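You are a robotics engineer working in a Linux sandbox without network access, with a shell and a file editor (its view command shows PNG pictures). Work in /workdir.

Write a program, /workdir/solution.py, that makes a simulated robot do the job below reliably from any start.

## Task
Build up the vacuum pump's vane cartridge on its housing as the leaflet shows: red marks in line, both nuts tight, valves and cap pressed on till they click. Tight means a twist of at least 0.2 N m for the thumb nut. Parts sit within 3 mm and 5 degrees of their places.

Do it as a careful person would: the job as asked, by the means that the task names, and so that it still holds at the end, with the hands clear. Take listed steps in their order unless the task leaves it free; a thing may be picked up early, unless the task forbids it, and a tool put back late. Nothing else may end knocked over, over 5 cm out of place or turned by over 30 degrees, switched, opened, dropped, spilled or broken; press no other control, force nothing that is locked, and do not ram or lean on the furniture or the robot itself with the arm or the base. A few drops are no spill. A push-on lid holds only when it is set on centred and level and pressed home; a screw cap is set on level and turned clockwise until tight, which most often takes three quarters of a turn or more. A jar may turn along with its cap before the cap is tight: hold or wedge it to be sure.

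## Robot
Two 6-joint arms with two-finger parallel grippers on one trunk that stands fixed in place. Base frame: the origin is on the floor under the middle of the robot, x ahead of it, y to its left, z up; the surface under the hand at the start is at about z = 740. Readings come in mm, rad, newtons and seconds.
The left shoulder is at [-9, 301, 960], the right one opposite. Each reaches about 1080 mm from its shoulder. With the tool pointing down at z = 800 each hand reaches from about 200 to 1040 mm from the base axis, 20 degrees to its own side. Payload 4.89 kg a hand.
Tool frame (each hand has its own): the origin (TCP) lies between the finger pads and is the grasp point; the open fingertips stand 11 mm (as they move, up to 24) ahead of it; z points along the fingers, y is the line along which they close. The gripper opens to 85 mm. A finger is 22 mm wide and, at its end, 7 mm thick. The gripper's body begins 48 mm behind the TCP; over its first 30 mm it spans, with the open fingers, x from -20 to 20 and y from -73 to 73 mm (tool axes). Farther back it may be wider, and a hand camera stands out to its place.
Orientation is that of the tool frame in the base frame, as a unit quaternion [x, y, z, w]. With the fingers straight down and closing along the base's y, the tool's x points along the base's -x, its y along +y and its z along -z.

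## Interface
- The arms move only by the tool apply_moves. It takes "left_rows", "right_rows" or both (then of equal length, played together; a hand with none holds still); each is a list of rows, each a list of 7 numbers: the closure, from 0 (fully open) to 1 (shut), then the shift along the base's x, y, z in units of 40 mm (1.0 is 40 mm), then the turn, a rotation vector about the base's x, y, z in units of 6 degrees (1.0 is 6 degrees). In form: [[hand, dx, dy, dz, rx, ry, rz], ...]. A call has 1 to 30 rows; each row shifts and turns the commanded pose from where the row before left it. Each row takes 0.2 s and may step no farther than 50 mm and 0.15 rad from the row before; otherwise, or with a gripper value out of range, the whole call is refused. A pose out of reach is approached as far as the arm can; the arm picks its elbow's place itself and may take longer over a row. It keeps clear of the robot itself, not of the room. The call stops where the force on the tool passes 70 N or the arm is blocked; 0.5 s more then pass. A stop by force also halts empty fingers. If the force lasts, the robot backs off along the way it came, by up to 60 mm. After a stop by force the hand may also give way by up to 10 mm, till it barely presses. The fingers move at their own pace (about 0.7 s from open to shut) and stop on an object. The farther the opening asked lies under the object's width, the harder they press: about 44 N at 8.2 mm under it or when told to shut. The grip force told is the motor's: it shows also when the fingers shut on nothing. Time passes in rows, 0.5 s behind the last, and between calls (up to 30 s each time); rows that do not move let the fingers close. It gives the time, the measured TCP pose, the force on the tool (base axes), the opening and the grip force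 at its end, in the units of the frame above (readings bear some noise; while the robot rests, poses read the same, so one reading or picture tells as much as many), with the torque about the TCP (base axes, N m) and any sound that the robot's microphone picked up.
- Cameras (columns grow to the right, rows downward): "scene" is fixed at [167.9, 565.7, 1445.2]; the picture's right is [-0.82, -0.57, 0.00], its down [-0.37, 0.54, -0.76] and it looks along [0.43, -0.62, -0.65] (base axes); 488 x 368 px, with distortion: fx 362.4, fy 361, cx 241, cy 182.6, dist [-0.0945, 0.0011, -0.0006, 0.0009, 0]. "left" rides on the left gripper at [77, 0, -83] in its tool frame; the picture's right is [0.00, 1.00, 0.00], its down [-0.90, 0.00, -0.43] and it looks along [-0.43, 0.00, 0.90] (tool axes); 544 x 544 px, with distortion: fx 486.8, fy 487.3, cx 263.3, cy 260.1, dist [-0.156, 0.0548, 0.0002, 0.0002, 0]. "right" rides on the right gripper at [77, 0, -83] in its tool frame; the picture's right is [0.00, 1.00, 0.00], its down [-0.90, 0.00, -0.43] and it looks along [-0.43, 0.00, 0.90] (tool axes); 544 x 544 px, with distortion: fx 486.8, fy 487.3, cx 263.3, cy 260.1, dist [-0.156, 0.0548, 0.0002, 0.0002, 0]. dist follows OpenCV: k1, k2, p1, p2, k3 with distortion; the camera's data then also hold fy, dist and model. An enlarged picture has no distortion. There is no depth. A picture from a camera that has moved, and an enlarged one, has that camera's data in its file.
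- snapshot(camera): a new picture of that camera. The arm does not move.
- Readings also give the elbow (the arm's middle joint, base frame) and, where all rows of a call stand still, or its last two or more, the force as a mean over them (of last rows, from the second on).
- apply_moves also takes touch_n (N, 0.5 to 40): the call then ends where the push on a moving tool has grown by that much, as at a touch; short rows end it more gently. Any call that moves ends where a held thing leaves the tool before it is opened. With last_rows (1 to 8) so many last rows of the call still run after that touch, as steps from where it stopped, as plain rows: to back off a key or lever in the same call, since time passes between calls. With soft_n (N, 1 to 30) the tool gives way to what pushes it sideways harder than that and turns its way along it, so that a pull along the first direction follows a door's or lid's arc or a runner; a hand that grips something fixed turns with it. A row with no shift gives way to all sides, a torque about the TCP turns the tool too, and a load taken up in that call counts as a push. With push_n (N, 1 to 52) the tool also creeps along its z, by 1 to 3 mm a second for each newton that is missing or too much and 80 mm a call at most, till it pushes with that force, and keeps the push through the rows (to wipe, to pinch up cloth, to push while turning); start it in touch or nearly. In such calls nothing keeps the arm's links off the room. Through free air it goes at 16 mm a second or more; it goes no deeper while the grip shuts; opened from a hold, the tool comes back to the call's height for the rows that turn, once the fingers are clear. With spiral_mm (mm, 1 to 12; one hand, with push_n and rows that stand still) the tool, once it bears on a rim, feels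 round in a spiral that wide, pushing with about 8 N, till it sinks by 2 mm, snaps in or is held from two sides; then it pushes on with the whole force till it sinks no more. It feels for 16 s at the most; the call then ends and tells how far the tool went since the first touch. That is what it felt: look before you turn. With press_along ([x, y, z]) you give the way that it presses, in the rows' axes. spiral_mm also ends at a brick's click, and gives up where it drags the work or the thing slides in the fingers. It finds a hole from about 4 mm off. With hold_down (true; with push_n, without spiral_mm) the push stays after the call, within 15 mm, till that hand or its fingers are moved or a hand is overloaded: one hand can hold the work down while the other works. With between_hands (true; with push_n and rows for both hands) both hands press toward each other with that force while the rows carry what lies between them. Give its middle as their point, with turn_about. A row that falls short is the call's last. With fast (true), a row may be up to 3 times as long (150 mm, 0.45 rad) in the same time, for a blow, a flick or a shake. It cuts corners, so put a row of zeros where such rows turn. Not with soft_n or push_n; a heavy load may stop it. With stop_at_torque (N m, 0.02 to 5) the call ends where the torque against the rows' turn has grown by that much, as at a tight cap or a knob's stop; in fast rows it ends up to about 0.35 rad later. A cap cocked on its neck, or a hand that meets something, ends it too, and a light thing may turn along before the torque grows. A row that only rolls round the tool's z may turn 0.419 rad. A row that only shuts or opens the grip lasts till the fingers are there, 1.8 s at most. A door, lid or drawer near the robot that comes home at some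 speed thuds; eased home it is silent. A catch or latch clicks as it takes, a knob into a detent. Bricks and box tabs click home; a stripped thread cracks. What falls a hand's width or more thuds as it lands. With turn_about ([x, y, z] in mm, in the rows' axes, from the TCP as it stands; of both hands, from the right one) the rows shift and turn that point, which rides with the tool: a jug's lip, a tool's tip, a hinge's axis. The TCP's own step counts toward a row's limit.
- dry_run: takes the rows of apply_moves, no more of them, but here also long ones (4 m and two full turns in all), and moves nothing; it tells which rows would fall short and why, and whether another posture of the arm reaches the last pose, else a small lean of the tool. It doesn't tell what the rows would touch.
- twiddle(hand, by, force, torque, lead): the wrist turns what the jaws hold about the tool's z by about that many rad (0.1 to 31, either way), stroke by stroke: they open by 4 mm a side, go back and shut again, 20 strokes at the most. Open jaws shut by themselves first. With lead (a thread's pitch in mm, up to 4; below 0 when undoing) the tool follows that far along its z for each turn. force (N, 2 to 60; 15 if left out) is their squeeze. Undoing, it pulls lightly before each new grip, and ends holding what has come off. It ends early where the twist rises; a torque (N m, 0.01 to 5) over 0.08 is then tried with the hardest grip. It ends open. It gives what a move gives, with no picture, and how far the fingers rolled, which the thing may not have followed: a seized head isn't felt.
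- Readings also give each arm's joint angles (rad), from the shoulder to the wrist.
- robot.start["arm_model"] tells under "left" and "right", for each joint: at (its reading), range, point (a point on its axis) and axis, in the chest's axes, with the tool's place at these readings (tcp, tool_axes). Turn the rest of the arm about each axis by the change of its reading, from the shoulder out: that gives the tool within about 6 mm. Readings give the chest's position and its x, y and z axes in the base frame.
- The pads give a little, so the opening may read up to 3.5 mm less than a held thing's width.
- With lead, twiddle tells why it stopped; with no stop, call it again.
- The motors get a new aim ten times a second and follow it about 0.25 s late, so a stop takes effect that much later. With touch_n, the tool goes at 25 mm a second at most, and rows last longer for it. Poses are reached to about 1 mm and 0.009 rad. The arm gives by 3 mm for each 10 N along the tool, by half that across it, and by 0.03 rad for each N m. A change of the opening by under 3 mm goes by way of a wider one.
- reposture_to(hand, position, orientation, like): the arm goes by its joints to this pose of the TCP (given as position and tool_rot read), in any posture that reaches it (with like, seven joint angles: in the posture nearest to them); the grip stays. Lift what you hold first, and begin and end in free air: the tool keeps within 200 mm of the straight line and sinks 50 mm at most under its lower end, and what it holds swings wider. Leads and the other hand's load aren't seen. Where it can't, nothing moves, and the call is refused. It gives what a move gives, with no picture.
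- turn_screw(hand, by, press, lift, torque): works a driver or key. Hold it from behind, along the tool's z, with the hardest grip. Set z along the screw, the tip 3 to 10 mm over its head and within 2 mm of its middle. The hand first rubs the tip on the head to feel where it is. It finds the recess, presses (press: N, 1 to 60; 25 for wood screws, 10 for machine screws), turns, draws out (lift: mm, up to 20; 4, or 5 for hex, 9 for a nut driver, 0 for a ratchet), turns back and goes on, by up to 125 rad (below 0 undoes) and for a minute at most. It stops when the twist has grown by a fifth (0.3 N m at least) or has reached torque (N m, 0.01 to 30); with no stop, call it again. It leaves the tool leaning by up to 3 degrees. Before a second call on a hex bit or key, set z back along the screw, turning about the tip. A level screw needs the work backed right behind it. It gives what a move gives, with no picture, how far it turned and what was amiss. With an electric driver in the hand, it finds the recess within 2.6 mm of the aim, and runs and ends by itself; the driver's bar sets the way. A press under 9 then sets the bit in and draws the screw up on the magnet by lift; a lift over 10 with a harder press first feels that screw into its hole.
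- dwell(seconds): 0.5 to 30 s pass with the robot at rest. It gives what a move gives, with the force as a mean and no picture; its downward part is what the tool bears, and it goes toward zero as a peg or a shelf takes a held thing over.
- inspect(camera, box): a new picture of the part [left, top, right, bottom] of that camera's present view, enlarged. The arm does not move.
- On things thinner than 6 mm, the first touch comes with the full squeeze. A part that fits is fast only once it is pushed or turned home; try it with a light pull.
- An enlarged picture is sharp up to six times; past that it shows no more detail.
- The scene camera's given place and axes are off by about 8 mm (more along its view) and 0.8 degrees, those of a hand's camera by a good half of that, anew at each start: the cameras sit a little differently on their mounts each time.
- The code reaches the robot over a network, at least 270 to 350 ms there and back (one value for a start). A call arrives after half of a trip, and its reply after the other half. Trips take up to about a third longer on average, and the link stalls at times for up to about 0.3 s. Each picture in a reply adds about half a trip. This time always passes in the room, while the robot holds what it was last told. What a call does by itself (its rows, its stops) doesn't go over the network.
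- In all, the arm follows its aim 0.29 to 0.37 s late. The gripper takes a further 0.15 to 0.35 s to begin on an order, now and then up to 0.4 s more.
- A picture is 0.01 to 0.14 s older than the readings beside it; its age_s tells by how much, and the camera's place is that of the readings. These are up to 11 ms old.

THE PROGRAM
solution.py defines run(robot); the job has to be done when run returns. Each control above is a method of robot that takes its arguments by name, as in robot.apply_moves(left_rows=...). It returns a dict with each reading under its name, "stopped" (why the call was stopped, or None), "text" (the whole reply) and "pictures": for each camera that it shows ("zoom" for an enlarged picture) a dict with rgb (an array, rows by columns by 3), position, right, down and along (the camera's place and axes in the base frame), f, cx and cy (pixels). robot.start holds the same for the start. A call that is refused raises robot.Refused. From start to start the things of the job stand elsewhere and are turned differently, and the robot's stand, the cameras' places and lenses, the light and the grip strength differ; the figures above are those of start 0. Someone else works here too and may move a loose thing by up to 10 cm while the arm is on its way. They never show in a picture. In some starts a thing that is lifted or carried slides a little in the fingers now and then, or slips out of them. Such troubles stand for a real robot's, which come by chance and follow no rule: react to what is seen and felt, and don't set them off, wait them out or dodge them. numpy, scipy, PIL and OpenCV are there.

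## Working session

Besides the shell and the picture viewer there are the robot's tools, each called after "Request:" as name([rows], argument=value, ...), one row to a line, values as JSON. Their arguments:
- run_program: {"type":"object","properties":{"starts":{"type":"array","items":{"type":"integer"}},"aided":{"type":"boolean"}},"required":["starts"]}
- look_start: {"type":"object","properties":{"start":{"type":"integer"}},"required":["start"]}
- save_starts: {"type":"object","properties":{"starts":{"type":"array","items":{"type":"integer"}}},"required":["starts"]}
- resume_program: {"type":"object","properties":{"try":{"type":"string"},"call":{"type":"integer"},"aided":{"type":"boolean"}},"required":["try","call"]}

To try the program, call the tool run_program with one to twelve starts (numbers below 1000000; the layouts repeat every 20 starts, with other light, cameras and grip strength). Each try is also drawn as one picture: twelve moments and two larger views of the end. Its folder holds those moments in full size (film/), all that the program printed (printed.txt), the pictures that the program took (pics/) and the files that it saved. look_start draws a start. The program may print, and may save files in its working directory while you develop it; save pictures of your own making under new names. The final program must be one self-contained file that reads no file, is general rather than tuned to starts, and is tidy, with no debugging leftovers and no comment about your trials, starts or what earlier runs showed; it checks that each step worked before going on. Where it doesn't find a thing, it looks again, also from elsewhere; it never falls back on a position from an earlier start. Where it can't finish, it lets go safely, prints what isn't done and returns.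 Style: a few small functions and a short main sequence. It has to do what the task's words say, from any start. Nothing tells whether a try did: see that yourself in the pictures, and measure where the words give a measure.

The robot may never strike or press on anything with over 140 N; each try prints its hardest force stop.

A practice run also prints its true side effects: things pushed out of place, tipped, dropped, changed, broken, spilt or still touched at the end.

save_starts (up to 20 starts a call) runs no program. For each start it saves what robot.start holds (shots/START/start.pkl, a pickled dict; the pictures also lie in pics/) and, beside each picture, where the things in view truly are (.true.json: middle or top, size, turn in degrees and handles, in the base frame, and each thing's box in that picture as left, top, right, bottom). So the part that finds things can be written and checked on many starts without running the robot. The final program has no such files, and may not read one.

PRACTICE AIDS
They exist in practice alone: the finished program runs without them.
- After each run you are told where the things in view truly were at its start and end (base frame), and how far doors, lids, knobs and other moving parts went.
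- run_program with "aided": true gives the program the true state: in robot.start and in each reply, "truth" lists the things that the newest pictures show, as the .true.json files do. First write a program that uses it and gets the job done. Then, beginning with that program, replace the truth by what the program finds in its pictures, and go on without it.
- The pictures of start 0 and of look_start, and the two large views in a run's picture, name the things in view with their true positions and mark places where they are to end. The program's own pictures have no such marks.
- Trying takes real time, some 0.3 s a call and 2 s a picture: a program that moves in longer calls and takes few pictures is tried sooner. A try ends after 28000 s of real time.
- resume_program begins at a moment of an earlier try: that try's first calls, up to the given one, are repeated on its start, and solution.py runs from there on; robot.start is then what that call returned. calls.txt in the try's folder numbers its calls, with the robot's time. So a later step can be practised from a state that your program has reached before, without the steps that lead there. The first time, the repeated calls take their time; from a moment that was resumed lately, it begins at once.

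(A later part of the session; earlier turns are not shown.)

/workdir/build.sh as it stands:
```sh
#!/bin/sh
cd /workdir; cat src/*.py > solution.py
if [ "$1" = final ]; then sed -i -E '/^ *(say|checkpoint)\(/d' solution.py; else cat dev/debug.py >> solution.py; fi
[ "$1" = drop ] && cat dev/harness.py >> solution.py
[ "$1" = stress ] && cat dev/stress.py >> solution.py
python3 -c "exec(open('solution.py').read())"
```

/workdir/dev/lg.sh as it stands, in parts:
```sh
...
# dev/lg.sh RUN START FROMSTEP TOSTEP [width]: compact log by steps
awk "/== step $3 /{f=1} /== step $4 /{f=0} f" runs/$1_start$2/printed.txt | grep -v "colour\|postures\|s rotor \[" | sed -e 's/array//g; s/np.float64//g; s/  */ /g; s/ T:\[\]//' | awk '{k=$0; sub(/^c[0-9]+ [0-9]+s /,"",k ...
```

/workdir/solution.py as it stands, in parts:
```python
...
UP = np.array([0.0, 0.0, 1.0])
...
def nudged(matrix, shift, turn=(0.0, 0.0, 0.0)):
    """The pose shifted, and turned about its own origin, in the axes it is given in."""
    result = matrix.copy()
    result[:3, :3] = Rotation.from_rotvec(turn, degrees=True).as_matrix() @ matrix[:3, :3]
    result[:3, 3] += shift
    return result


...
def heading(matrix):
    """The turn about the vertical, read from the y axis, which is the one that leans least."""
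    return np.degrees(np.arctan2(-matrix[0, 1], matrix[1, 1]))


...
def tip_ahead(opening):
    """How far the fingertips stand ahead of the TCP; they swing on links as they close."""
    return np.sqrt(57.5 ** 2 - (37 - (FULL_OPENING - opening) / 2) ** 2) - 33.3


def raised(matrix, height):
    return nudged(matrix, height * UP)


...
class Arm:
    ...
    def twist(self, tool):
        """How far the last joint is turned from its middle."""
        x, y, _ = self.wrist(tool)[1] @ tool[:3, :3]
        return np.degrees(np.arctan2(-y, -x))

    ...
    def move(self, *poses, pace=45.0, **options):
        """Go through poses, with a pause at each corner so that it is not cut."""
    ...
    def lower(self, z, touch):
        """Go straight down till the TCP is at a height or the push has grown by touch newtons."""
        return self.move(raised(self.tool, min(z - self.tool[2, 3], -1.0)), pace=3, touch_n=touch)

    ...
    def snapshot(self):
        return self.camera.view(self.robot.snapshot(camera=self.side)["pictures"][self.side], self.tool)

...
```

```bash
cd /workdir && cat src/a_shapes.py
```

```text
"""Build up the vacuum pump's vane cartridge on its housing, in the order of the leaflet.

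The hand cameras find the parts by colour and fit edge models to them.  Each part is picked
where the gripper has room, set on under a force guard and then looked at in its place.  A part
that has been moved or dropped is searched for, and stood up again if it has fallen over.

Lengths are in mm, angles in degrees, poses are 4 x 4 matrices.
A part's frame has its origin in the middle of its underside, x along its long side.
"""
import re
from contextlib import suppress
from dataclasses import dataclass, field, replace
from functools import cached_property, lru_cache, partial
from itertools import islice, product

import cv2
import numpy as np
from scipy.spatial.transform import Rotation

UP = np.array([0.0, 0.0, 1.0])


class Trouble(Exception):
    """Something went wrong in a way that calls for a fresh look and another try."""


class Missing(Exception):
    """A part cannot be found anywhere."""


# ---------------------------------------------------------------- poses

def pose(x=0.0, y=0.0, z=0.0, yaw=0.0, pitch=0.0, roll=0.0):
    matrix = np.eye(4)
    matrix[:3, :3] = Rotation.from_euler("ZYX", [yaw, pitch, roll], degrees=True).as_matrix()
    matrix[:3, 3] = x, y, z
    return matrix


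def inverse(matrix):
    return np.linalg.inv(matrix)


def apply(matrix, points):
    return np.asarray(points, float) @ matrix[:3, :3].T + matrix[:3, 3]


def nudged(matrix, shift, turn=(0.0, 0.0, 0.0)):
    """The pose shifted, and turned about its own origin, in the axes it is given in."""
    result = matrix.copy()
    result[:3, :3] = Rotation.from_rotvec(turn, degrees=True).as_matrix() @ matrix[:3, :3]
    result[:3, 3] += shift
    return result


def turn_between(start, end):
    return Rotation.from_matrix(end[:3, :3] @ start[:3, :3].T).as_rotvec(degrees=True)


def heading(matrix):
    """The turn about the vertical, read from the y axis, which is the one that leans least."""
    return np.degrees(np.arctan2(-matrix[0, 1], matrix[1, 1]))


def leaning(matrix):
    """The angle between a pose's z axis and the vertical."""
    return np.degrees(np.arccos(min(1.0, abs(matrix[2, 2]))))


def wrap(angle, period=360.0):
    return (angle + period / 2) % period - period / 2


def apart(first, second):
    return np.linalg.norm(first[:2, 3] - second[:2, 3])


# ---------------------------------------------------------------- shapes
# An edge sample is five vectors: its point, its tangent, the normals of the two faces that meet
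# there, and a normal that makes it show as a crease (zero where it shows only as a silhouette).

@lru_cache(maxsize=500)
def outline(a, b, r, count):
    """Points and outward normals round a rectangle of half sides a, b with corner radius r."""
    angles = np.radians(np.arange(0, 360, 2.0) + 1)
    normals = np.c_[np.cos(angles), np.sin(angles)]
    ring = np.sign(normals) * [a - r, b - r] + r * normals
    ring, normals = np.vstack([ring, ring[:1]]), np.vstack([normals, normals[:1]])
    run = np.r_[0, np.cumsum(np.linalg.norm(np.diff(ring, axis=0), axis=1))]
    stops = (np.arange(count) + 0.5) * run[-1] / count
    points, normals = (np.c_[np.interp(stops, run, v[:, 0]), np.interp(stops, run, v[:, 1]),
                             np.zeros(count)] for v in (ring, normals))
    return points, normals / np.linalg.norm(normals, axis=1, keepdims=True)


def samples(*vectors):
    return np.stack(np.broadcast_arrays(*vectors), axis=1).astype(float)


def rim(a, b, r, z, count, face=UP):
    points, normals = outline(a, b, r, count)
    return samples(points + z * UP, np.cross(UP, normals), face, normals, face)


def mark(x, y, z, r, count=12, a=None, b=None, face=UP):
    """The edge of a round or oblong hole, seen only from the side that it opens to."""
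    points, normals = outline(a or r, b or r, r, count)
    return samples(points + [x, y, z], np.cross(UP, normals), face, face, face)


def line(start, end, count, face=UP):
    start, end = np.array(start, float), np.array(end, float)
    points = start + np.outer((np.arange(count) + 0.5) / count, end - start)
    return samples(points, (end - start) / np.linalg.norm(end - start), face, face, face)


def sides(a, b, r, heights):
    """Upright lines that show where they form the silhouette."""
    facets = 4 if r < 1 else 36
    angles = np.arange(facets) * 2 * np.pi / facets
    left = np.c_[np.cos(angles), np.sin(angles), 0 * angles]
    right = np.roll(left, -1, axis=0)
    middle = (left + right) / np.linalg.norm(left + right, axis=1, keepdims=True)
    points = np.sign(middle) * [a - r, b - r, 0] + r * middle
    return np.vstack([samples(points + z * UP, UP, left, right, 0 * UP) for z in heights])


def prism(a, b, r, foot, top, count):
    return np.vstack([rim(a, b, r, top, count), rim(a, b, r, foot, count // 2, -UP),
                      sides(a, b, r, np.linspace(foot, top, 5)[1:-1])])


def bevel(a, b, z, face):
    """A bevelled end, which shows where it forms the silhouette."""
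    points, normals = outline(a, b, 0.5, 20)
    tangents, slope = np.cross(UP, normals), 0.83 * normals + 0.55 * face
    return np.vstack([samples(points - normals + z * UP, tangents, face, slope, 0 * UP),
                      samples(points + z * UP - 1.5 * face, tangents, slope, normals, 0 * UP)])


def moved(edges, matrix):
    result = edges @ matrix[:3, :3].T
    result[:, 0] += matrix[:3, 3]
    return result


STUDS = [(-37.0, 0.0), (37.0, 0.0)]
DOWEL_HOLES = [(-26.0, -20.5), (26.0, -20.5)]
NIPPLES = [(-17.0, 19.0), (17.0, 19.0)]
STUD_TOP, SHAFT_TOP, HOUSING_HEIGHT, FLANGE_HEIGHT = 87.2, 57.0, 40.0, 12.0
SLOTS, SLEEVES = [(x, -18.0) for x in (-54, -18, 18, 54)], [(-36.0, 18.0), (36.0, 18.0)]
RACK_HEIGHT, SLOT_DEPTH, SLEEVE_TOP, SLEEVE_DEPTH = 17.0, 5.0, 38.0, 25.6


def plate_edges(top, *more):
    holes = [mark(x, y, top, 3.05) for x, y in DOWEL_HOLES] + [mark(x, y, top, 3.3) for x, y in STUDS]
    return np.vstack([rim(47.9, 28.9, 11, top, 72), rim(47.9, 28.9, 11, 0, 24, -UP), *holes, *more])


@dataclass(eq=False)
class Kind:
    """A part's shape as it rests, upright or fallen."""
    name: str
    colour: str
    size: tuple             # half length, half width, corner radius, height
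    period: float           # the turn after which it looks the same; 0 for round parts
    edges: np.ndarray
    bite: float = 6.0       # how far the fingertips reach down its sides
    neck: float = 0.0       # the height below which it is too narrow to grip
    shell: np.ndarray = None  # edges that hold from all sides, if the others hold only from above
    righted: "Kind" = None  # what a fallen kind becomes by a quarter turn that lifts its x axis
    turn: np.ndarray = field(default_factory=pose)  # the upright part's pose in this frame

    @property
    def height(self):
        return self.size[3]

    @property
    def upright(self):
        return self.righted.upright if self.righted else self

    @property
    def round(self):
        return self.upright.size[2] == self.upright.size[1]

    @property
    def all_round(self):
        return self.edges if self.shell is None else self.shell

    def above(self, z):
        """The same kind with only those edges that lie over a height."""
        edges, shell = (some[some[:, 0, 2] > z] for some in (self.edges, self.all_round))
        return replace(self, edges=edges, shell=shell)


def round_kind(name, colour, r, height, foot, top, marks, rings, **rest):
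    """A round part, with marks on its top and rings of these radii on its underside."""
    edges = np.vstack([prism(r, r, r, foot, top, 40), *marks])
    shell = np.vstack([rim(r, r, r, top, 32), rim(r, r, r, foot, 32, -UP), sides(r, r, r, np.linspace(foot, top, 7)[1:-1]),
                       *marks, *[mark(0, 0, 0, ring, 32, face=-UP) for ring in rings]])
    return Kind(name, colour, (r, r, r, height), 0, edges, shell=shell, **rest)


def rotor_kind(name, height):
    r = 17.7
    body = prism(r, r, r, 0, height, 56)
    slots = [line((7.5 * sx, 2.5 * sy, height), (17 * sx, 2.5 * sy, height), 7) for sx in (-1, 1) for sy in (-1, 1)]
    edges = np.vstack([body[abs(body[:, 0, 1]) > 3], mark(0, 0, height, 0.2, 20, 5.55, 4.0), *slots])
    return Kind(name, "steel", (r, r, r, height), 180, edges, 12, shell=body)


def vane_kind(name, colour, height, bite):
    a, b = 6.25, 1.95
    shell = np.vstack([bevel(a, b, 0, -UP), bevel(a, b, height, UP), sides(a, b, 0.5, np.arange(2.3, height - 2, 1.57))])
    return Kind(name, colour, (a, b, 0.5, height), 180, prism(a, b, 0.5, 0.6, height - 1.2, 32), bite, shell=shell)


def lying(kind, period, yaw=0):
    """A kind on its side; with a yaw of 90, on its broad side."""
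    deep, wide = kind.size[1::-1] if yaw else kind.size[:2]
    turn = pose(-kind.height / 2, 0, deep, pitch=90) @ pose(yaw=yaw)
    return Kind(kind.name, kind.colour, (kind.height / 2, wide, 0.5, 2 * deep), period, moved(kind.all_round, turn),
                deep + 5, righted=kind, turn=turn)


def upside_down(side):
    kind = side.righted
    turn = pose(z=kind.height, pitch=180)
    return Kind(kind.name, kind.colour, kind.size, 0, moved(kind.all_round, turn), kind.height - 3, righted=side, turn=turn)


PLATE = (48.0, 29.0, 11.0)
SEAL = round_kind("shaft seal", "red", 11, 8, 0.25, 7.85, [mark(0, 0, 7.4, 6.6, 24)], [6.6], bite=4.5)
TALL_ROTOR, SHORT_ROTOR = rotor_kind("tall rotor", 23.8), rotor_kind("short rotor", 15.8)
TALL_STATOR, SHORT_STATOR = (Kind(name, "steel", (*PLATE, h), 360, plate_edges(h, mark(0, 3.3, h, 22.1, 32)), bite)
                             for name, h, bite in (("tall stator", 24.0, 16), ("short stator", 16.0, 13)))
TALL_VANE, SHORT_VANE = vane_kind("tall vane", "brown", 23.6, 12), vane_kind("short vane", "black", 15.6, 8.5)
MIDDLE_PLATE = Kind("middle plate", "steel", (*PLATE, 10.0), 360,
                    plate_edges(10, mark(0, 0, 10, 6.8, 16), mark(0, 22, 10, 2.75)), 8)
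COVER = Kind("end cover", "steel", (*PLATE, 12.0), 360,
             plate_edges(12, mark(0, 0, 17, 8.6, 12), mark(0, 0, 17, 6.8, 12),
                         *[mark(x, y, 18.3, 3) for x, y in NIPPLES]), 10)
DOWEL = Kind("dowel pin", "steel", (2.5, 2.5, 2.5, 84.0), 0,
             np.vstack([sides(2.5, 2.5, 2.5, np.linspace(4, 80, 20)), rim(1.6, 1.6, 1.6, 84, 16),
                        rim(1.6, 1.6, 1.6, 0, 16, -UP)]), 9)
COLLAR = round_kind("spacer collar", "black", 8, 10, 0.6, 9.5, [mark(0, 0, 10.1, 3.95, 16)], [3.95], bite=8)
NUT = round_kind("thumb nut", "brass", 12.45, 15, 5, 14.5, [mark(0, 0, 15.2, 3.95, 16)], [3.95, 6.7], bite=9, neck=5)
CAP = round_kind("bearing cap", "blue", 12.15, 12, 0.2, 11.2, [], [10.45], bite=8)
VALVE = round_kind("exhaust valve", "green", 7, 12, 0.35, 11.3, [], [4.3], bite=6)

FALLEN = {kind: [lying(kind, 180, 90), lying(kind, 180)] for kind in (TALL_VANE, SHORT_VANE)}
FALLEN |= {kind: [lying(kind, 180)] for kind in (SEAL, TALL_ROTOR, SHORT_ROTOR, DOWEL, COLLAR)}
FALLEN |= {kind: [side := lying(kind, 360), upside_down(side)] for kind in (NUT, CAP, VALVE)}

HOUSING = Kind("housing", "steel", (*PLATE, 0.0), 360,
               np.vstack([rim(48, 29, 11, 0, 96), mark(0, 0, 0, 11.65, 32),
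                          *[mark(x, y, 0, 3.1, 16) for x, y in DOWEL_HOLES],
                          *[mark(x, y, STUD_TOP, 2.0) for x, y in STUDS],
                          *[moved(sides(2.85, 2.85, 2.85, np.linspace(5, 80, 12)), pose(x, y)) for x, y in STUDS]]))
RACK = Kind("rack", "steel", (75.0, 34.0, 0.5, RACK_HEIGHT), 360,
            np.vstack([rim(75, 34, 0.5, RACK_HEIGHT, 96), *[mark(x, y, SLEEVE_TOP, 6) for x, y in SLEEVES],
                       *[mark(x, y, RACK_HEIGHT, 0.2, 12, 7, 2.5) for x, y in SLOTS]]))


@dataclass(eq=False)
class Part:
    kind: Kind
    pose: np.ndarray
    score: float = 1.0
    sunk: float = 0.0  # how deep it stands in a hole or slot; a trace, if a stud keeps it upright

    @property
    def size(self):
        return self.kind.size

    @property
    def middle(self):
        return apply(self.pose, self.kind.height / 2 * UP)

    @property
    def tilted(self):
        return rise(self) > 0.4 or leaning(self.pose) > 4

    @property
    def body(self):
        """The part in the frame that it has when it stands upright."""
        return Part(self.kind.upright, self.pose @ self.kind.turn)


@dataclass(eq=False)
class Solid:
    """Something to keep clear of: a rounded box that reaches down from its top without end."""
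    pose: np.ndarray
    size: tuple


def post(frame, x, y, radius, height):
    return Solid(frame @ pose(x, y), (radius, radius, radius, height))


def rise(solid):
    """How far the highest corner of a leaning solid's top lies over the top's middle."""
    return abs(solid.pose[2, :2]) @ solid.size[:2]


def top_of(solid):
    return solid.pose[2, 3] + solid.size[3] + rise(solid)


def distance_outside(size, points):
    """Signed distance in plan from a rounded rectangle."""
    a, b, r = size[:3]
    dx, dy = abs(points[..., 0]) - a + r, abs(points[..., 1]) - b + r
    return np.hypot(np.maximum(dx, 0), np.maximum(dy, 0)) + np.minimum(np.maximum(dx, dy), 0) - r


def distance_from(solid, points):
    local = apply(inverse(solid.pose), points)
    return np.maximum(distance_outside(solid.size, local), local[..., 2] - solid.size[3])


def surround(solid, margin, z, count=32):
    return apply(solid.pose, outline(*[max(v + margin, 0.1) for v in solid.size[:3]], count)[0] + z * UP)


def stacked(first, second):
    """Whether either one is high enough to rest on the other."""
    return abs(first.pose[2, 3] - second.pose[2, 3]) > max(6, min(first, second, key=top_of).size[3] - 2)


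def overlap(first, second):
    """Whether either one reaches well into the other."""
    cores = [surround(solid, -max(3.5, solid.size[1] / 3), 0) for solid in (second, first)]
    return any(distance_outside(solid.size, apply(inverse(solid.pose), core)).min() < 1.5
               for solid, core in zip((first, second), cores))
```

```bash
cd /workdir && for d in runs/02[3-7]_start*; do echo -n "$d: "; awk '/== step 0/{f=1} /== step 1 /{exit} f' $d/printed.txt | grep -E "gripped|off by|lowered|wiggled|tamped|check shaft" | sed -E 's/^c[0-9]+ [0-9]+s //' | cut -c1-62 | sed -E 's/gripped ([0-9.]+) grip \[ *([-0-9.]+).*/G \2/; s/off by \[ *([-0-9.]+) +([-0-9.]+).*/o(\1,\2)/; s/check shaft seal/chk/' | tr '\n' '|' | tr -s ' '; echo; done | cut -c6-260
```

```text
023_start1016: gripped 21.40 free 0 room 6.00 grip [ 0. 0. 27.54] 0 35.0|o(-0.25,-0.56)|o(0.05,-0.16)|lowered -0.41 |tamped 0.28 |chk True [-0.05 -0.49 0.33] 0.00 0.66 [v2]|
023_start201: gripped 21.70 free 0 room 6.00 grip [ 0. 0. 27.54] 0 35.0|o(0.09,0.22)|o(-0.3,-0.5)|lowered 0.39 |tamped 6.18 |wiggled 5.68 |chk False [ 0.24 -0.27 0.26] 0.00 0.35 [v2]|gripped 22.30 free 10 room 1.51 grip [-6.12 0. 28.91] 12 35|chk False [ 
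023_start203: gripped 21.70 free 0 room 6.00 grip [ 0. -0. 27.54] 0 35.0|o(0.47,-0.28)|o(0.4,0.29)|lowered 1.44 |tamped -0.16 |chk True [-0.06 -0.16 0.11] 0.00 0.66 [v2]|
023_start204: gripped 21.40 free 0 room 6.00 grip [ 0. -0. 27.54] 0 35.0|o(-0.16,-0.29)|o(-0.07,0.31)|lowered 0.14 |tamped 0.84 |chk True [ 0.06 -0.37 0.07] 0.00 0.62 [v2]|
023_start209: gripped 21.90 free 0 room 6.00 grip [ 0. -0. 27.54] 0 35.0|o(-0.12,-0.11)|o(-0.52,0.09)|lowered 1.49 |tamped 3.99 |wiggled 0.49 |chk True [ 0.05 -0.12 0.25] 0.00 0.36 [v2]|
023_start212: gripped 21.70 free 0 room 6.00 grip [ 0. 0. 27.54] 0 35.0|o(-0.04,0.42)|o(0.06,-0.06)|lowered 2.10 |tamped -0.20 |chk True [-0.15 -0.56 0.8 ] 0.00 0.54 [v2]|
023_start214: gripped 22.00 free 0 room 6.00 grip [ 0. 0. 27.54] 0 35.0|o(-0.01,-0.39)|o(-0.18,0.24)|lowered -0.20 |tamped 0.70 |chk True [-0.39 0.01 -0.59] 0.00 0.49 [v2]|
023_start215: gripped 21.70 free 0 room 4.67 grip [ 0. -0. 27.54] 0 35.0|o(0.25,-0.53)|o(-0.22,-0.16)|lowered 1.90 |tamped 4.20 |wiggled 4.00 |chk True [ 0.12 -0.4 0.46] 0.00 0.35 [v2]|
023_start216: gripped 21.30 free 0 room 6.00 grip [ 0. 0. 27.54] 0 35.0|o(0.53,-0.37)|o(0.26,0.4)|lowered -0.23 |tamped 0.37 |chk True [-0.02 -0.24 0.02] 0.00 0.58 [v2]|
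023_start217: gripped 22.00 free 0 room 6.00 grip [ 0. -0. 27.54] 0 35.0|o(0.09,0.04)|o(-0.18,0.5)|lowered 1.47 |tamped 0.67 |chk True [ 0.37 0.02 -0.03] 0.00 0.47 [v2]|
023_start218: gripped 21.30 free 0 room 6.00 grip [ 0. 0. 27.54] 0 35.0|o(0.25,-0.16)|o(0.03,-0.34)|lowered -0.44 |tamped 0.06 |chk True [-0.16 0.06 0.02] 0.00 0.51 [v2]|
023_start224: gripped 22.10 free 0 room 6.00 grip [ 0. -0. 27.54] 0 35.0|o(-0.57,-0.07)|o(0.38,0.33)|lowered 1.78 |tamped 0.37 |chk True [-0.08 -0.01 0.05] 0.00 0.65 [v2]|
024_start225: gripped 21.20 free 0 room 6.00 grip [ 0. 0. 27.54] 0 35.0|lowered 56.37 |wiggled [-0.6 -0.21 23.57] [-0.06 -0.41 0.31] |wiggled [-0.1 -0.01 -0.33] [-0.06 -0.15 0.31] |tamped 0.17 |chk True [ 0.12 -0.44 0.67] 0.00 0.54 [v2]|
024_start226: gripped 21.70 free 0 room 6.00 grip [ 0. 0. 27.54] 0 35.0|o(0.53,0.)|o(0.69,0.22)|lowered -0.27 |tamped 0.53 |chk True [ 0.1 -0.18 0.92] 0.00 0.65 [v2]|
024_start227: gripped 22.00 free 0 room 6.00 grip [ 0. 0. 27.54] 0 35.0|o(0.23,-1.02)|o(0.76,0.21)|lowered 1.69 |tamped -0.01 |chk True [ 0.5 -0.1 0.64] 0.00 0.70 [v2]|
024_start228: gripped 21.50 free 0 room 6.00 grip [ 0. 0. 27.54] 0 35.0|o(-0.61,-0.03)|o(0.37,0.33)|lowered 2.88 |wiggled [ 0.04 0.45 -0.52] [-0.1 0.21 -0.14] |tamped 0.08 |chk True [ 0.19 -0.35 0.82] 0.00 0.53 [v2]|
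024_start230: gripped 22.20 free 0 room 6.00 grip [ 0. 0. 27.54] 0 35.0|o(0.31,0.42)|o(-0.33,-0.35)|lowered 0.51 |tamped 5.11 |wiggled 0.31 |chk True [-0.01 -0.19 0.28] 0.00 0.73 [v2]|
024_start231: gripped 22.10 free 0 room 6.00 grip [ 0. 0. 27.54] 0 35.0|o(0.09,-0.3)|o(0.4,-0.14)|lowered 1.24 |tamped 4.74 |wiggled 0.74 |chk True [-0.06 -0.42 0.38] 0.00 0.38 [v2]|
024_start233: gripped 22.00 free 0 room 6.00 grip [ 0. -0. 27.54] 0 35.0|o(0.29,0.32)|o(-0.01,0.02)|lowered 2.42 |wiggled [0.15 0.17 0.02] [ 0.19 -0.17 0.11] |tamped 0.81 |chk True [0.59 0.13 0.12] 0.00 0.61 [v2]|
024_start238: gripped 21.80 free 0 room 6.00 grip [ 0. 0. 27.54] 0 35.0|o(-0.37,-0.3)|o(0.47,-0.39)|lowered 0.46 |tamped 0.86 |chk True [ 0.35 -0.05 0.06] 0.00 0.64 [v2]|
024_start239: gripped 21.30 free 0 room 6.00 grip [ 0. 0. 27.54] 0 35.0|o(0.56,-0.04)|o(0.09,0.23)|lowered -0.01 |tamped 0.49 |chk True [ 0.12 -0.35 0.46] 0.00 0.69 [v2]|
024_start240: gripped 21.30 free 0 room 6.00 grip [ 0. 0. 27.54] 0 35.0|o(-0.21,0.37)|chk False [-0.03 -0.31 0.81] 0.00 0.55 [v2]|
024_start242: gripped 22.00 free 0 room 6.00 grip [ 0. 0. 27.54] 0 35.0|o(0.4,0.03)|o(-0.29,0.32)|lowered 1.07 |tamped 0.67 |chk True [ 0.22 -0.23 0.23] 0.00 0.73 [v2]|
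024_start258: gripped 21.60 free 0 room 6.00 grip [ 0. 0. 27.54] 0 35.0|o(0.08,-0.03)|o(-0.02,0.47)|lowered -0.43 |tamped 0.37 |chk True [-0.04 -0.29 -0.08] 0.00 0.50 [v2]|
025_start500: gripped 20.90 free 0 room 6.00 grip [ 0. 0. 27.54] 0 35.0|o(0.08,0.18)|o(0.07,0.31)|lowered -0.60 |tamped 0.30 |chk True [-0.26 -0.23 0.36] 0.00 0.60 [v2] T:[([|
025_start501: gripped 21.70 free 0 room 6.00 grip [ 0. 0. 27.54] 0 35.0|o(0.1,-0.5)|o(0.5,-0.2)|lowered 1.81 |tamped 0.51 |chk True [-0.28 -0.48 0.52] 0.00 0.45 [v2] T:[([|
025_start502: gripped 21.80 free 0 room 6.00 grip [ 0. 0. 27.54] 0 35.0|o(0.55,-0.17)|o(-0.01,-0.45)|lowered 0.95 |tamped 0.34 |chk True [ 0.42 -0.15 0.56] 0.00 0.62 [v2] T:[([|
025_start503: gripped 21.40 free 0 room 6.00 grip [ 0. -0. 27.54] 0 35.0|gripped 8.40 free 0 room 1.51 grip [ 0. 0. 30.14] 0 16.00|lowered 1.80 |gripped 21.30 free 0 room 6.00 grip [ 5.73 -0. 30.4 ] 42 35.|lowered -0.29 |gripped 21.50 free 0 room 6.00 gri
025_start504: gripped 22.00 free 0 room 6.00 grip [ 0. -0. 27.54] 0 35.0|gripped 22.10 free 0 room 6.00 grip [ 0. 0. 27.54] 0 35.0|o(-0.02,-0.37)|o(0.25,0.16)|lowered -0.01 |tamped 0.58 |chk True [ 0.5 -0.13 0.07] 0.00 0.57 [v4] T:[([|
025_start505: gripped 21.10 free 0 room 6.00 grip [ 0. 0. 27.54] 0 35.0|o(-0.01,0.18)|o(-0.44,-0.19)|lowered 2.58 |wiggled [ 0.14 0.35 -0.32] [-0.05 0.1 0.01] |tamped 0.58 |chk True [ 0.48 -0.2 0.47] 0.00 0.70 [v2] T:[([|
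025_start506: gripped 21.50 free 0 room 6.00 grip [ 0. 0. 27.54] 0 35.0|o(-0.05,-0.34)|o(-0.37,-0.5)|lowered 2.16 |tamped 6.86 |wiggled 5.86 |chk False [ 0.37 -0.12 -0.31] 0.00 0.36 [v2] T:[(|gripped 21.50 free 0 room 1.87 grip [-0.17 0. 29.84] 22 35.|low
025_start507: gripped 22.10 free 0 room 6.00 grip [ 0. 0. 27.54] 0 35.0|gripped 22.20 free 0 room 6.00 grip [ 0. -0. 27.54] 0 35.0|o(0.01,-0.36)|lowered 36.49 |wiggled [-0.44 0.27 22.29] [ 0.35 -0.21 0.22] |wiggled [-0.64 -0.33 2.09] [ 0.15 -0.06 0.22] |t
025_start508: gripped 22.20 free 0 room 6.00 grip [ 0. 0. 27.54] 0 35.0|o(0.22,0.06)|o(-0.57,0.15)|lowered 1.55 |tamped 4.75 |wiggled 0.65 |chk True [-0.51 -0.15 0.19] 0.00 0.52 [v4] T:[([|
025_start509: gripped 21.40 free 0 room 6.00 grip [ 0. -0. 27.54] 0 35.0|o(0.24,0.18)|lowered 20.49 |wiggled [0.24 0.21 2.09] [ 0.21 -0.15 0.44] |tamped 6.59 |wiggled -0.11 |chk True [-0.07 -0.11 -0.27] 0.00 0.51 [v2] T:[([|
025_start510: gripped 22.00 free 0 room 6.00 grip [ 0. -0. 27.54] 0 35.0|o(0.26,-0.45)|o(0.27,0.43)|lowered -0.47 |tamped 0.53 |chk True [-0.19 -0.49 0.95] 0.00 0.56 [v2] T:[([|
025_start511: gripped 21.90 free 0 room 6.00 grip [ 0. 0. 27.54] 0 35.0|o(-0.15,0.57)|o(-0.09,0.39)|lowered -0.17 |tamped 0.73 |chk True [-0.22 -0.48 0.15] 0.00 0.51 [v2] T:[([|
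026_start231: 
027_start600: gripped 3.90 free 0 room 6.00 grip [ 0. 0. 31.11] 0 16.90|gripped 12.80 free 0 room 6.00 grip [-9.89 0. 26.82] 61 25.|lowered 0.70 |gripped 3.70 free 0 room 6.00 grip [ 0. 0. 31.11] 0 16.90|gripped 2.00 free 0 room 6.00 grip [-8.77 0. 27.9 ]
027_start601: gripped 3.90 free 0 room 6.00 grip [ 0. -0. 31.11] 0 16.90|gripped 12.80 free 0 room 6.00 grip [-9.89 0. 26.82] 61 25.|lowered 0.07 |gripped 4.00 free 0 room 6.00 grip [ 0. -0. 31.11] 0 16.90|gripped 12.80 free 0 room 6.00 grip [-9.89 0. 26.
027_start602: gripped 4.00 free 0 room 6.00 grip [ 0. 0. 31.11] 0 16.90|gripped 1.70 free 0 room 4.01 grip [-8.77 0. 27.9 ] 55 25.5|gripped 4.00 free 0 room 1.64 grip [-9. -0. 31.11] 0 11.90|gripped 12.80 free 0 room 6.00 grip [-8.77 0. 27.9 ] 55 25.|lowe
027_start603: gripped 4.20 free 0 room 6.00 grip [ 0. 0. 31.11] 0 16.90|gripped 12.90 free 0 room 5.54 grip [-8.77 0. 27.9 ] 55 25.|lowered -0.82 |gripped 3.90 free 0 room 6.00 grip [ 0. -0. 31.11] 0 16.90|gripped 12.80 free 0 room 6.00 grip [-8.77 0. 27.
027_start604: gripped 4.20 free 0 room 6.00 grip [ 0. -0. 31.11] 0 16.90|gripped 12.50 free 0 room 6.00 grip [-9.89 0. 26.82] 61 25.|lowered -0.25 |gripped 4.10 free 0 room 6.00 grip [ 0. 0. 31.11] 0 16.90|gripped 13.00 free 0 room 6.00 grip [-8.77 0. 27.
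027_start605: 
027_start606: gripped 4.00 free 0 room 6.00 grip [ 0. 0. 31.11] 0 16.90|gripped 12.90 free 0 room 6.00 grip [-8.77 0. 27.9 ] 55 25.|lowered -0.32 |gripped 3.70 free 0 room 6.00 grip [ 0. 0. 31.11] 0 16.90|gripped 12.80 free 0 room 6.00 grip [-9.89 0. 26.8
027_start607: gripped 3.90 free 0 room 6.00 grip [ 0. 0. 31.11] 0 16.90|gripped 12.80 free 0 room 6.00 grip [-8.77 0. 27.9 ] 55 25.|lowered 1.00 |gripped 4.20 free 0 room 6.00 grip [ 0. 0. 31.11] 0 16.90|gripped 12.70 free 0 room 5.42 grip [-9.89 0. 26.82
```

```bash
cd /workdir && grep -n "def find_over" -A32 src/b_vision.py; grep -n "def shows" -A25 src/b_vision.py; grep -n "def fit" -A40 src/b_vision.py | head -80; grep -n "def find_fallen" -B45 -A50 src/b_vision.py
```

```text
349:def find_over(view, kind, seat, height):
350-    """Find a part by its top, at its seat or up to some height over it; a pin must show its shaft too."""
351-    depth = 9 if kind is DOWEL else 3
352-    spots = seat[:3, 3] + np.outer(np.arange(-1, height, 0.5), UP)
353-    scores, _ = scan(view, kind.above(kind.height - depth).edges, spots, [heading(seat)], 1)
354-    seated, proud = (fit([view], kind.above(kind.height - depth - up * (kind is DOWEL)), nudged(seat, up * UP),
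355-                         (0.6, 0.6, 2, 0, 0, 2 if kind.period else 0), 1.3)
356-                     for up in (0, spots[scores.argmax(), 2] - seat[2, 3]))
357-    return proud if proud.score > seated.score + 0.1 else seated
358-
359-
360-def shows(view, part, seat, expected=False):
361-    """Whether a part's place on the stack has the look of that part; less will do where it is expected."""
362-    kind = part.kind
363-    if kind.name == DOWEL.name:  # it has the cover's colour, but hides the dark of its hole
364-        hole, cover = (np.median(view.lightness(view.project(surround(Part(kind, seat), margin, z))[None]))
365-                       for margin, z in ((-1.9, 75), (3, 73.8)))
366-        say("hole", hole - cover)
367-        return hole > cover - (1.05 if expected else 0.9)
368-    if kind.name == SHORT_VANE.name:  # it shows in its dark slot only by the still darker lines along its sides
369-        across = np.array([[(x, y, kind.height) for y in np.linspace(-6, 6, 49)] for x in np.linspace(-2, 2, 9)])
370-        light = view.lightness(view.project(apply(part.pose, across)))
371-        near, far = np.median(light[:, :8]), np.median(light[:, -8:])
372-        say("slot", float(np.median(light.min(1)) - max(near, far)), float(near - far))
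373-        return abs(near - far) < 0.2 and np.median(light.min(1)) < max(near, far) - (1.15 if expected else 1.35)
374-    face = surround(part, -min(2.0, kind.size[1] * 0.6), kind.height - 0.3)
375-    return kind.colour == "steel" or view.share(view.colours[kind.colour], face) > 0.25
376-
377-
378-def skin(kind, margin):
379-    """Points at a margin from the sides of a kind's body, in the kind's frame."""
380-    body = Part(kind, np.eye(4)).body
381-    heights = np.linspace(1, body.size[3] - 1, int(body.size[3] / 8) + 2)
360:def shows(view, part, seat, expected=False):
361-    """Whether a part's place on the stack has the look of that part; less will do where it is expected."""
362-    kind = part.kind
363-    if kind.name == DOWEL.name:  # it has the cover's colour, but hides the dark of its hole
364-        hole, cover = (np.median(view.lightness(view.project(surround(Part(kind, seat), margin, z))[None]))
365-                       for margin, z in ((-1.9, 75), (3, 73.8)))
366-        say("hole", hole - cover)
367-        return hole > cover - (1.05 if expected else 0.9)
368-    if kind.name == SHORT_VANE.name:  # it shows in its dark slot only by the still darker lines along its sides
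369-        across = np.array([[(x, y, kind.height) for y in np.linspace(-6, 6, 49)] for x in np.linspace(-2, 2, 9)])
370-        light = view.lightness(view.project(apply(part.pose, across)))
371-        near, far = np.median(light[:, :8]), np.median(light[:, -8:])
372-        say("slot", float(np.median(light.min(1)) - max(near, far)), float(near - far))
373-        return abs(near - far) < 0.2 and np.median(light.min(1)) < max(near, far) - (1.15 if expected else 1.35)
374-    face = surround(part, -min(2.0, kind.size[1] * 0.6), kind.height - 0.3)
375-    return kind.colour == "steel" or view.share(view.colours[kind.colour], face) > 0.25
376-
377-
378-def skin(kind, margin):
379-    """Points at a margin from the sides of a kind's body, in the kind's frame."""
380-    body = Part(kind, np.eye(4)).body
381-    heights = np.linspace(1, body.size[3] - 1, int(body.size[3] / 8) + 2)
382-    return np.vstack([surround(body, margin - body.size[0] / 2 * (z < body.kind.neck), z, 8) for z in heights])
383-
384-
385-def resting(kind, tries, ground):
191:def fit(views, kind, guess, sigmas, reach, axes=np.eye(4), pivot=(0, 0, 0)):
192-    """Fit a part's pose to pictures; its score is the share of the model that lies on edges."""
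193-    found, done, frame = guess, np.zeros(6), axes.copy()
194-    scale = views[0].pixels_per_mm(guess[:3, 3])
195-    near = max(1.0, 0.25 * scale)
196-    for pixels in np.geomspace(max(reach * scale, 2 * near), 2 * near, 5):
197-        frame[:3, 3] = apply(found, pivot)
198-        points, gradient, gaps, weights = map(
199-            np.concatenate, zip(*[measure(view, moved(kind.edges, found), pixels) for view in views]))
200-        step = solve(motion_jacobian(points, gradient, frame), gaps, weights, sigmas, done, 0.4 * pixels)
201-        done += step
202-        found = nudged(frame, frame[:3, :3] @ step[:3], frame[:3, :3] @ step[3:]) @ inverse(frame) @ found
203-    hits = [weights * np.exp(-(gaps / near) ** 2)
204-            for _, _, gaps, weights in (measure(view, moved(kind.edges, found), 2 * near) for view in views)]
205-    return Part(kind, found, np.concatenate(hits).mean())
206-
207-
208-def matches(view, field, edges, spots, turns):
209-    """How well a model's edges run along the picture's when it stands at each of some spots.
210-
211-    It is turned the same way at all of them, or in its own way at each."""
212-    place = view.pose
213-    shown = showing(edges, ((place[:3, 3] - spots)[:, None] @ turns)[:, 0])
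214-    edges, shown = edges[shown.any(0)], shown[:, shown.any(0)]
215-    points, tangents = (np.float32(place[:3, :3].T @ turns) @ np.float32(edges[:, k].T) for k in (0, 1))
216-    x, y, z = (points + np.float32(apply(inverse(place), spots))[..., None]).swapaxes(0, 1)
217-    x, y = x / z, y / z
218-    dx, dy = tangents[:, 0] - x * tangents[:, 2], tangents[:, 1] - y * tangents[:, 2]
219-    seen = lookup(field, np.dstack([v * float(view.f) + float(centre) for v, centre in zip((x, y), view.centre)]))
220-    match = (seen[..., 0] * (dy * dy - dx * dx) - seen[..., 1] * 2 * dx * dy) / (dx * dx + dy * dy + 1e-9)
221-    return (match * shown).sum(1) / shown.sum(1)
222-
223-
224-def blurred_edges(view, point, blur):
225-    """A picture's edge field, blurred by so many mm at a point."""
226-    return cv2.GaussianBlur(edge_field(view), (0, 0), max(0.6, blur * view.pixels_per_mm(point)))
227-
228-
229-def scan(view, edges, spots, yaws, step):
230-    """Try a model at all spots and yaws; gives each spot's best score and yaw."""
231-    field = blurred_edges(view, spots.mean(0), 0.4 * step)
391-    return origins, turns
392-
393-
394-def varied(yaws, most):
395-    """Reorder a ranking so that no direction has more than so many of the first places."""
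396-    sectors = np.eye(6)[np.int32(yaws // 30) % 6]
397-    return np.argsort((sectors * sectors.cumsum(0)).sum(1) > most, kind="stable")
398-
399-
400-def evolve(views, evidence, kind, spot, radius, ground):
401-    """Likely poses near a spot of a kind that may lean, from a search that narrows round by round."""
402-    chance, length, tilts = np.random.default_rng(0), max(kind.size[0], kind.height / 2, 12), np.array([1, not kind.round])
403-    count = int(500 * length)
404-    tries = np.c_[spot[:2] + chance.uniform(-radius, radius, (count, 2)), chance.uniform(0, 360, count),
405-                  chance.normal(0, 20, (count, 2)) * tilts * (chance.random((count, 1)) < 0.7)]
406-    for spread in np.geomspace(3, 0.3, 12):
407-        origins, turns = resting(kind, tries, ground)
408-        inside = skin(kind, -1.3) @ turns.swapaxes(1, 2) + origins[:, None]
409-        scores = np.mean([lookup(signs, view.project(inside)).mean(1) for view, signs in zip(views, evidence)], axis=0)
410-        best = np.argsort(-scores)[:count // 4]
411-        scores = 0.15 * spread * scores[best] - 0.001 * np.hypot(*tries[best, 3:].T) + np.mean(
412-            [matches(view, blurred_edges(view, spot, 0.4 * spread), kind.all_round, origins[best], turns[best])
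413-             for view in views], axis=0)
414-        best = best[np.argsort(-scores)]
415-        best = best[varied(tries[best, 2], 20 if spread > 1 else 90)[:90]]
416-        steps = chance.normal(0, spread, (990, 5)) * np.r_[0.6, 0.6, 50 / length, tilts * 70 / length]
417-        way = np.radians(np.tile(tries[best, 2], 11))
418-        steps[:, :2] += np.c_[np.cos(way), np.sin(way)] * chance.normal(0, spread * (kind.size[0] // 12), (990, 1))
419-        if spread < 1.4:
420-            yield pose(*origins[best[0]], *tries[best[0], 2:])
421-        tries = np.vstack([tries[best], np.tile(tries[best], (11, 1)) + steps])
422-        tries[:, 3:] = tries[:, 3:].clip(-48, 48)
423-
424-
425-def polish(views, kind, guess, ground):
426-    """A kind fitted to several pictures, leaning and level, each with how many edges it accounts for."""
427-    shape, free = replace(kind, edges=kind.all_round), (3 * (not kind.round or not kind.righted), 3, 3)
428-    part = fit(views, shape, guess, (1, 1, 1, *free), 1, guess, kind.height / 2 * UP)
429-    level = pose(*part.middle[:2], ground(part.middle[None, None])[0, 0], heading(part.pose))
430-    for place, trust in ((part.pose, 0.85), (fit(views, shape, level, (1, 1, 0, 0, 0, 3), 1).pose, 1)):
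431-        scores = np.array([fit([view], shape, place, (0.3, 0.3, 0.3, 0, 0, 0), 0.7).score for view in views])
432-        counts = [showing(shape.edges, apply(inverse(place), view.pose[:3, 3])).sum() for view in views]
433-        yield Part(kind, place, np.sort(scores)[-2:].mean()), (trust * scores - 0.3) @ counts
434-
435-
436:def find_fallen(views, evidence, kind, spot, radius, ground):
437-    """A part near a spot, or its look-alike, in whichever posture accounts for the most edges."""
438-    postures = [each for kind in (kind, *[COLLAR] * (kind is SHORT_VANE)) for each in (kind, *FALLEN.get(kind, []))]
439-    found = [entry for each in postures for guess in evolve(views, evidence, each, spot, radius, ground)
440-             for entry in polish(views, each, guess, ground)]
441-    say("postures", [(round(gain), round(float(p.score), 2), round(leaning(p.pose))) for p, gain in [max(found[k:k + 16], key=lambda e: e[1]) for k in range(0, len(found), 16)]])
442-    part, gain = max(found, key=lambda entry: entry[1])
443-    inside = apply(part.pose, skin(part.kind, -1.3))
444-    full = 0.55 if kind in (TALL_ROTOR, SHORT_ROTOR) else 1.0  # much of a rotor mirrors the wood
445-    coloured = max(view.share(view.colours[kind.colour], inside) for view in views) / full
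446-    unknown = min(1.0, max(view.share(signs > 0, inside) for view, signs in zip(views, evidence)) / full)
447-    say("colour", [round(float(view.share(view.colours[kind.colour], inside)), 2) for view in views], unknown)
448-    if part.kind is kind and kind.size[0] > 15 and not part.tilted:
449-        part = settle_guess(views[len(views) // 2], kind, part.pose)
450-    possible = gain > 20 and coloured > 0.35 and (part.kind is not DOWEL or part.tilted)
451-    return replace(part, score=(part.score + 0.25 * unknown - 0.05) * possible)
452-
453-
454-def housings(view, bench):
455-    """What may be the housing: a steel plate of its pattern on a dark flange."""
456-    found = []
457-    dark = view.colours["black"] | view.colours["blue"]
458-    wide = cv2.morphologyEx(np.uint8(dark), cv2.MORPH_OPEN, np.ones((5, 5)))
459-    near = cv2.distanceTransform(1 - wide, cv2.DIST_L2, 3) < 40
460-    for guess in guesses(view, HOUSING, view.colours["steel"] & near, bench + HOUSING_HEIGHT, 4):
461-        part = max((fit([view], HOUSING, guess @ pose(yaw=yaw), (4, 4, 8, 0, 0, 10), 4) for yaw in (0, 180)),
462-                   key=lambda part: part.score)
463-        part.score *= view.share(dark, surround(part, 10, FLANGE_HEIGHT - HOUSING_HEIGHT)) ** 0.5
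464-        found.append(part)
465-    return found
466-
467-
468-def calibrate(views, housing):
469-    """Fit one camera's mount and focal length, and the housing's pose, to views of the housing."""
470-    camera, done = views[0].camera, np.zeros(11)
471-    sigmas = np.array([15, 15, 25, 1.5, 1.5, 1.5, 0.6, 30, 30, 30, 10])
472-
473-    def sighted(view, depth):
474-        camera.error, camera.scale = pose(z=depth), 1.0
475-        return fit([view], HOUSING, refind(view, HOUSING, housing, 24, 2).pose, (5, 5, 8, 1, 1, 2), 3)
476-
477-    depth = max((0, -12, 12, -24, 24), key=lambda depth: sighted(views[1], depth).score)
478-    seen = [sighted(view, depth).pose for view in views]
479-    for reach in (12, 8, 5, 4, 3, 3):
480-        blocks = []
481-        for view, own in zip(views, seen):
482-            points, gradient, gaps, weights = measure(view, moved(HOUSING.edges, own), reach)
483-            gaps += (gradient * (points - apply(housing @ inverse(own), points))).sum(1)
484-            depth = apply(inverse(view.pose), points)[:, 2]
485-            zoom = -0.01 * depth * (gradient @ view.pose[:3, 2])
486-            body = motion_jacobian(points, gradient, pose(*housing[:3, 3]))[:, [0, 1, 2, 5]]
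```

```bash
cd /workdir && cat > dev/seal1.py <<'EOF'

# ---- dev only: un-cock a seal
def _run(robot):
    robot.start["pictures"] = {"left": None, "right": None}
    robot.start["arm_model"] = {s: {"point": [[-9, 301 * k, 0]]} for s, k in (("left", 1), ("right", -1))}
    arm = Arm(robot, "right"); arm.opening = 16
    def truth():
        r = robot.snapshot(camera="scene")
        return {t["name"]: t for t in r["truth"]}
    T = truth(); print(T["shaft seal"]); print([ (k, v.get("centre")) for k, v in T.items() if "hous" in k])
    print(arm.tool[:3, 3], heading(arm.tool), arm.width, arm.twist(arm.tool))
    flush = 780 + tip_ahead(16)
    base = arm.tool.copy()
    with suppress(Trouble): arm.move(raised(arm.tool, 10))
    for yaw, force in ((0, 15), (0, 25)):
        tool = nudged(base, 10 * UP, (0, 0, yaw))
        with suppress(Trouble): arm.move(tool)
        with suppress(Trouble): arm.move(tool)
        r = arm.lower(flush - force * 0.3, force)
        t = truth().get("shaft seal")
        print(yaw, force, arm.tool[2, 3] - flush, r["right_wrist_force"], r["right_wrist_torque"], t and (t["centre"], t.get("tilt")))
    with suppress(Trouble): arm.move(raised(arm.tool, 10))
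    arm.move(raised(arm.tool, 120))
EOF
./build.sh; cat dev/seal1.py >> solution.py
```

```text
(no output)
```

Request:
resume_program(try="028_start270", call=71, aided=true)

```text
start 270: the program ran to its end; ended at 151 s after 12 calls; force stops 0; side effects: none; picture: runs/029_start270/film.png
truly, at the start (base frame, mm): shaft seal middle [527.0, -207.0, 744.0], turned -173.0 degrees; tall rotor middle [693.0, 107.0, 752.0], turned 15.0 degrees; tall stator middle [850.0, 228.0, 752.0], turned 177.0 degrees; tall vane middle [728.0, -206.0, 764.0], turned -90.0 degrees; tall vane middle [728.0, -242.0, 764.0], turned -90.0 degrees; short rotor middle [696.0, 300.0, 748.0], turned 7.0 degrees; short stator middle [515.0, 79.0, 748.0], turned -117.0 degrees; short vane middle [583.0, -329.0, 748.0], turned -94.0 degrees; short vane middle [524.0, -299.0, 748.0], turned 67.0 degrees; middle plate middle [785.0, 57.0, 745.0], turned -104.0 degrees; end cover middle [545.0, -105.0, 749.0], turned 65.0 degrees; dowel pin middle [764.0, -224.0, 794.0], turned -90.0 degrees; spacer collar middle [553.0, -353.0, 745.0], turned 164.0 degrees; dowel pin middle [764.0, -296.0, 794.0], turned -90.0 degrees; spacer collar middle [662.0, -71.0, 745.0], turned 145.0 degrees; thumb nut middle [786.0, -52.0, 747.0], turned -35.0 degrees
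truly, at the end (base frame, mm): shaft seal middle [716.0, -60.0, 775.0], turned -138.0 degrees; tall rotor middle [693.0, 107.0, 752.0], turned 15.0 degrees; tall stator middle [850.0, 228.0, 752.0], turned 177.0 degrees; tall vane middle [728.0, -206.0, 764.0], turned -90.0 degrees; tall vane middle [728.0, -242.0, 764.0], turned -90.0 degrees; short rotor middle [696.0, 300.0, 748.0], turned 7.0 degrees; short stator middle [515.0, 79.0, 748.0], turned -117.0 degrees; middle plate middle [785.0, 57.0, 745.0], turned -104.0 degrees; end cover middle [545.0, -105.0, 749.0], turned 65.0 degrees; dowel pin middle [764.0, -224.0, 794.0], turned -90.0 degrees; dowel pin middle [764.0, -296.0, 794.0], turned -90.0 degrees; spacer collar middle [662.0, -71.0, 745.0], turned 145.0 degrees; thumb nut middle [786.0, -52.0, 747.0], turned -35.0 degrees; thumb nut middle [506.0, -385.0, 747.0], turned 172.0 degrees; exhaust valve middle [684.0, -222.0, 746.0], turned -5.0 degrees; bearing cap middle [633.0, -294.0, 746.0], turned -178.0 degrees
..................................................................................................................................................................................................................................................................................................................................................................................................................................................................................................................................................................................................................................................................................................................................................................................................................................................................................................................................................................................................................................................................................................................................................................................................................................................................................................................................................................................................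.................................................................................................................................................................................................................................................................................................................................................................................................................................................................................................................................................................................................................................................................................................................................................................................................................................................................................................................................................................................................................................................................................................................................................................................................
```

```bash
cd /workdir && cut -c1-300 runs/029_start270/printed.txt
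```

```text
{'name': 'shaft seal', 'centre': [716.0, -60.0, 779.0], 'size': [22.0, 22.0, 8.0], 'yaw': -137.0, 'tilt': 15, 'foot_top_z': [772.0, 786.0]}
[]
[716.3 -61.4 805.4] 44.773094021943116 17.3 36.49491743942986
c2 137s   ! apply_moves stopped in row 2 (right hand): the held thing left the tool; the commanded pose is now the measured one [] 
0 15 0.14804180882947549 [-3.4, -3.4, 8.4] [0.03, 0.12, 0.05] ([716.0, -60.0, 775.0], 0)
0 25 0.14804180882947549 [-4.5, -3.1, 16.2] [0.14, 0.24, 0.05] ([716.0, -60.0, 775.0], 0)
c12 150s cpu 0.04 
............................................................................................................................................................................................................................................................................................................
```

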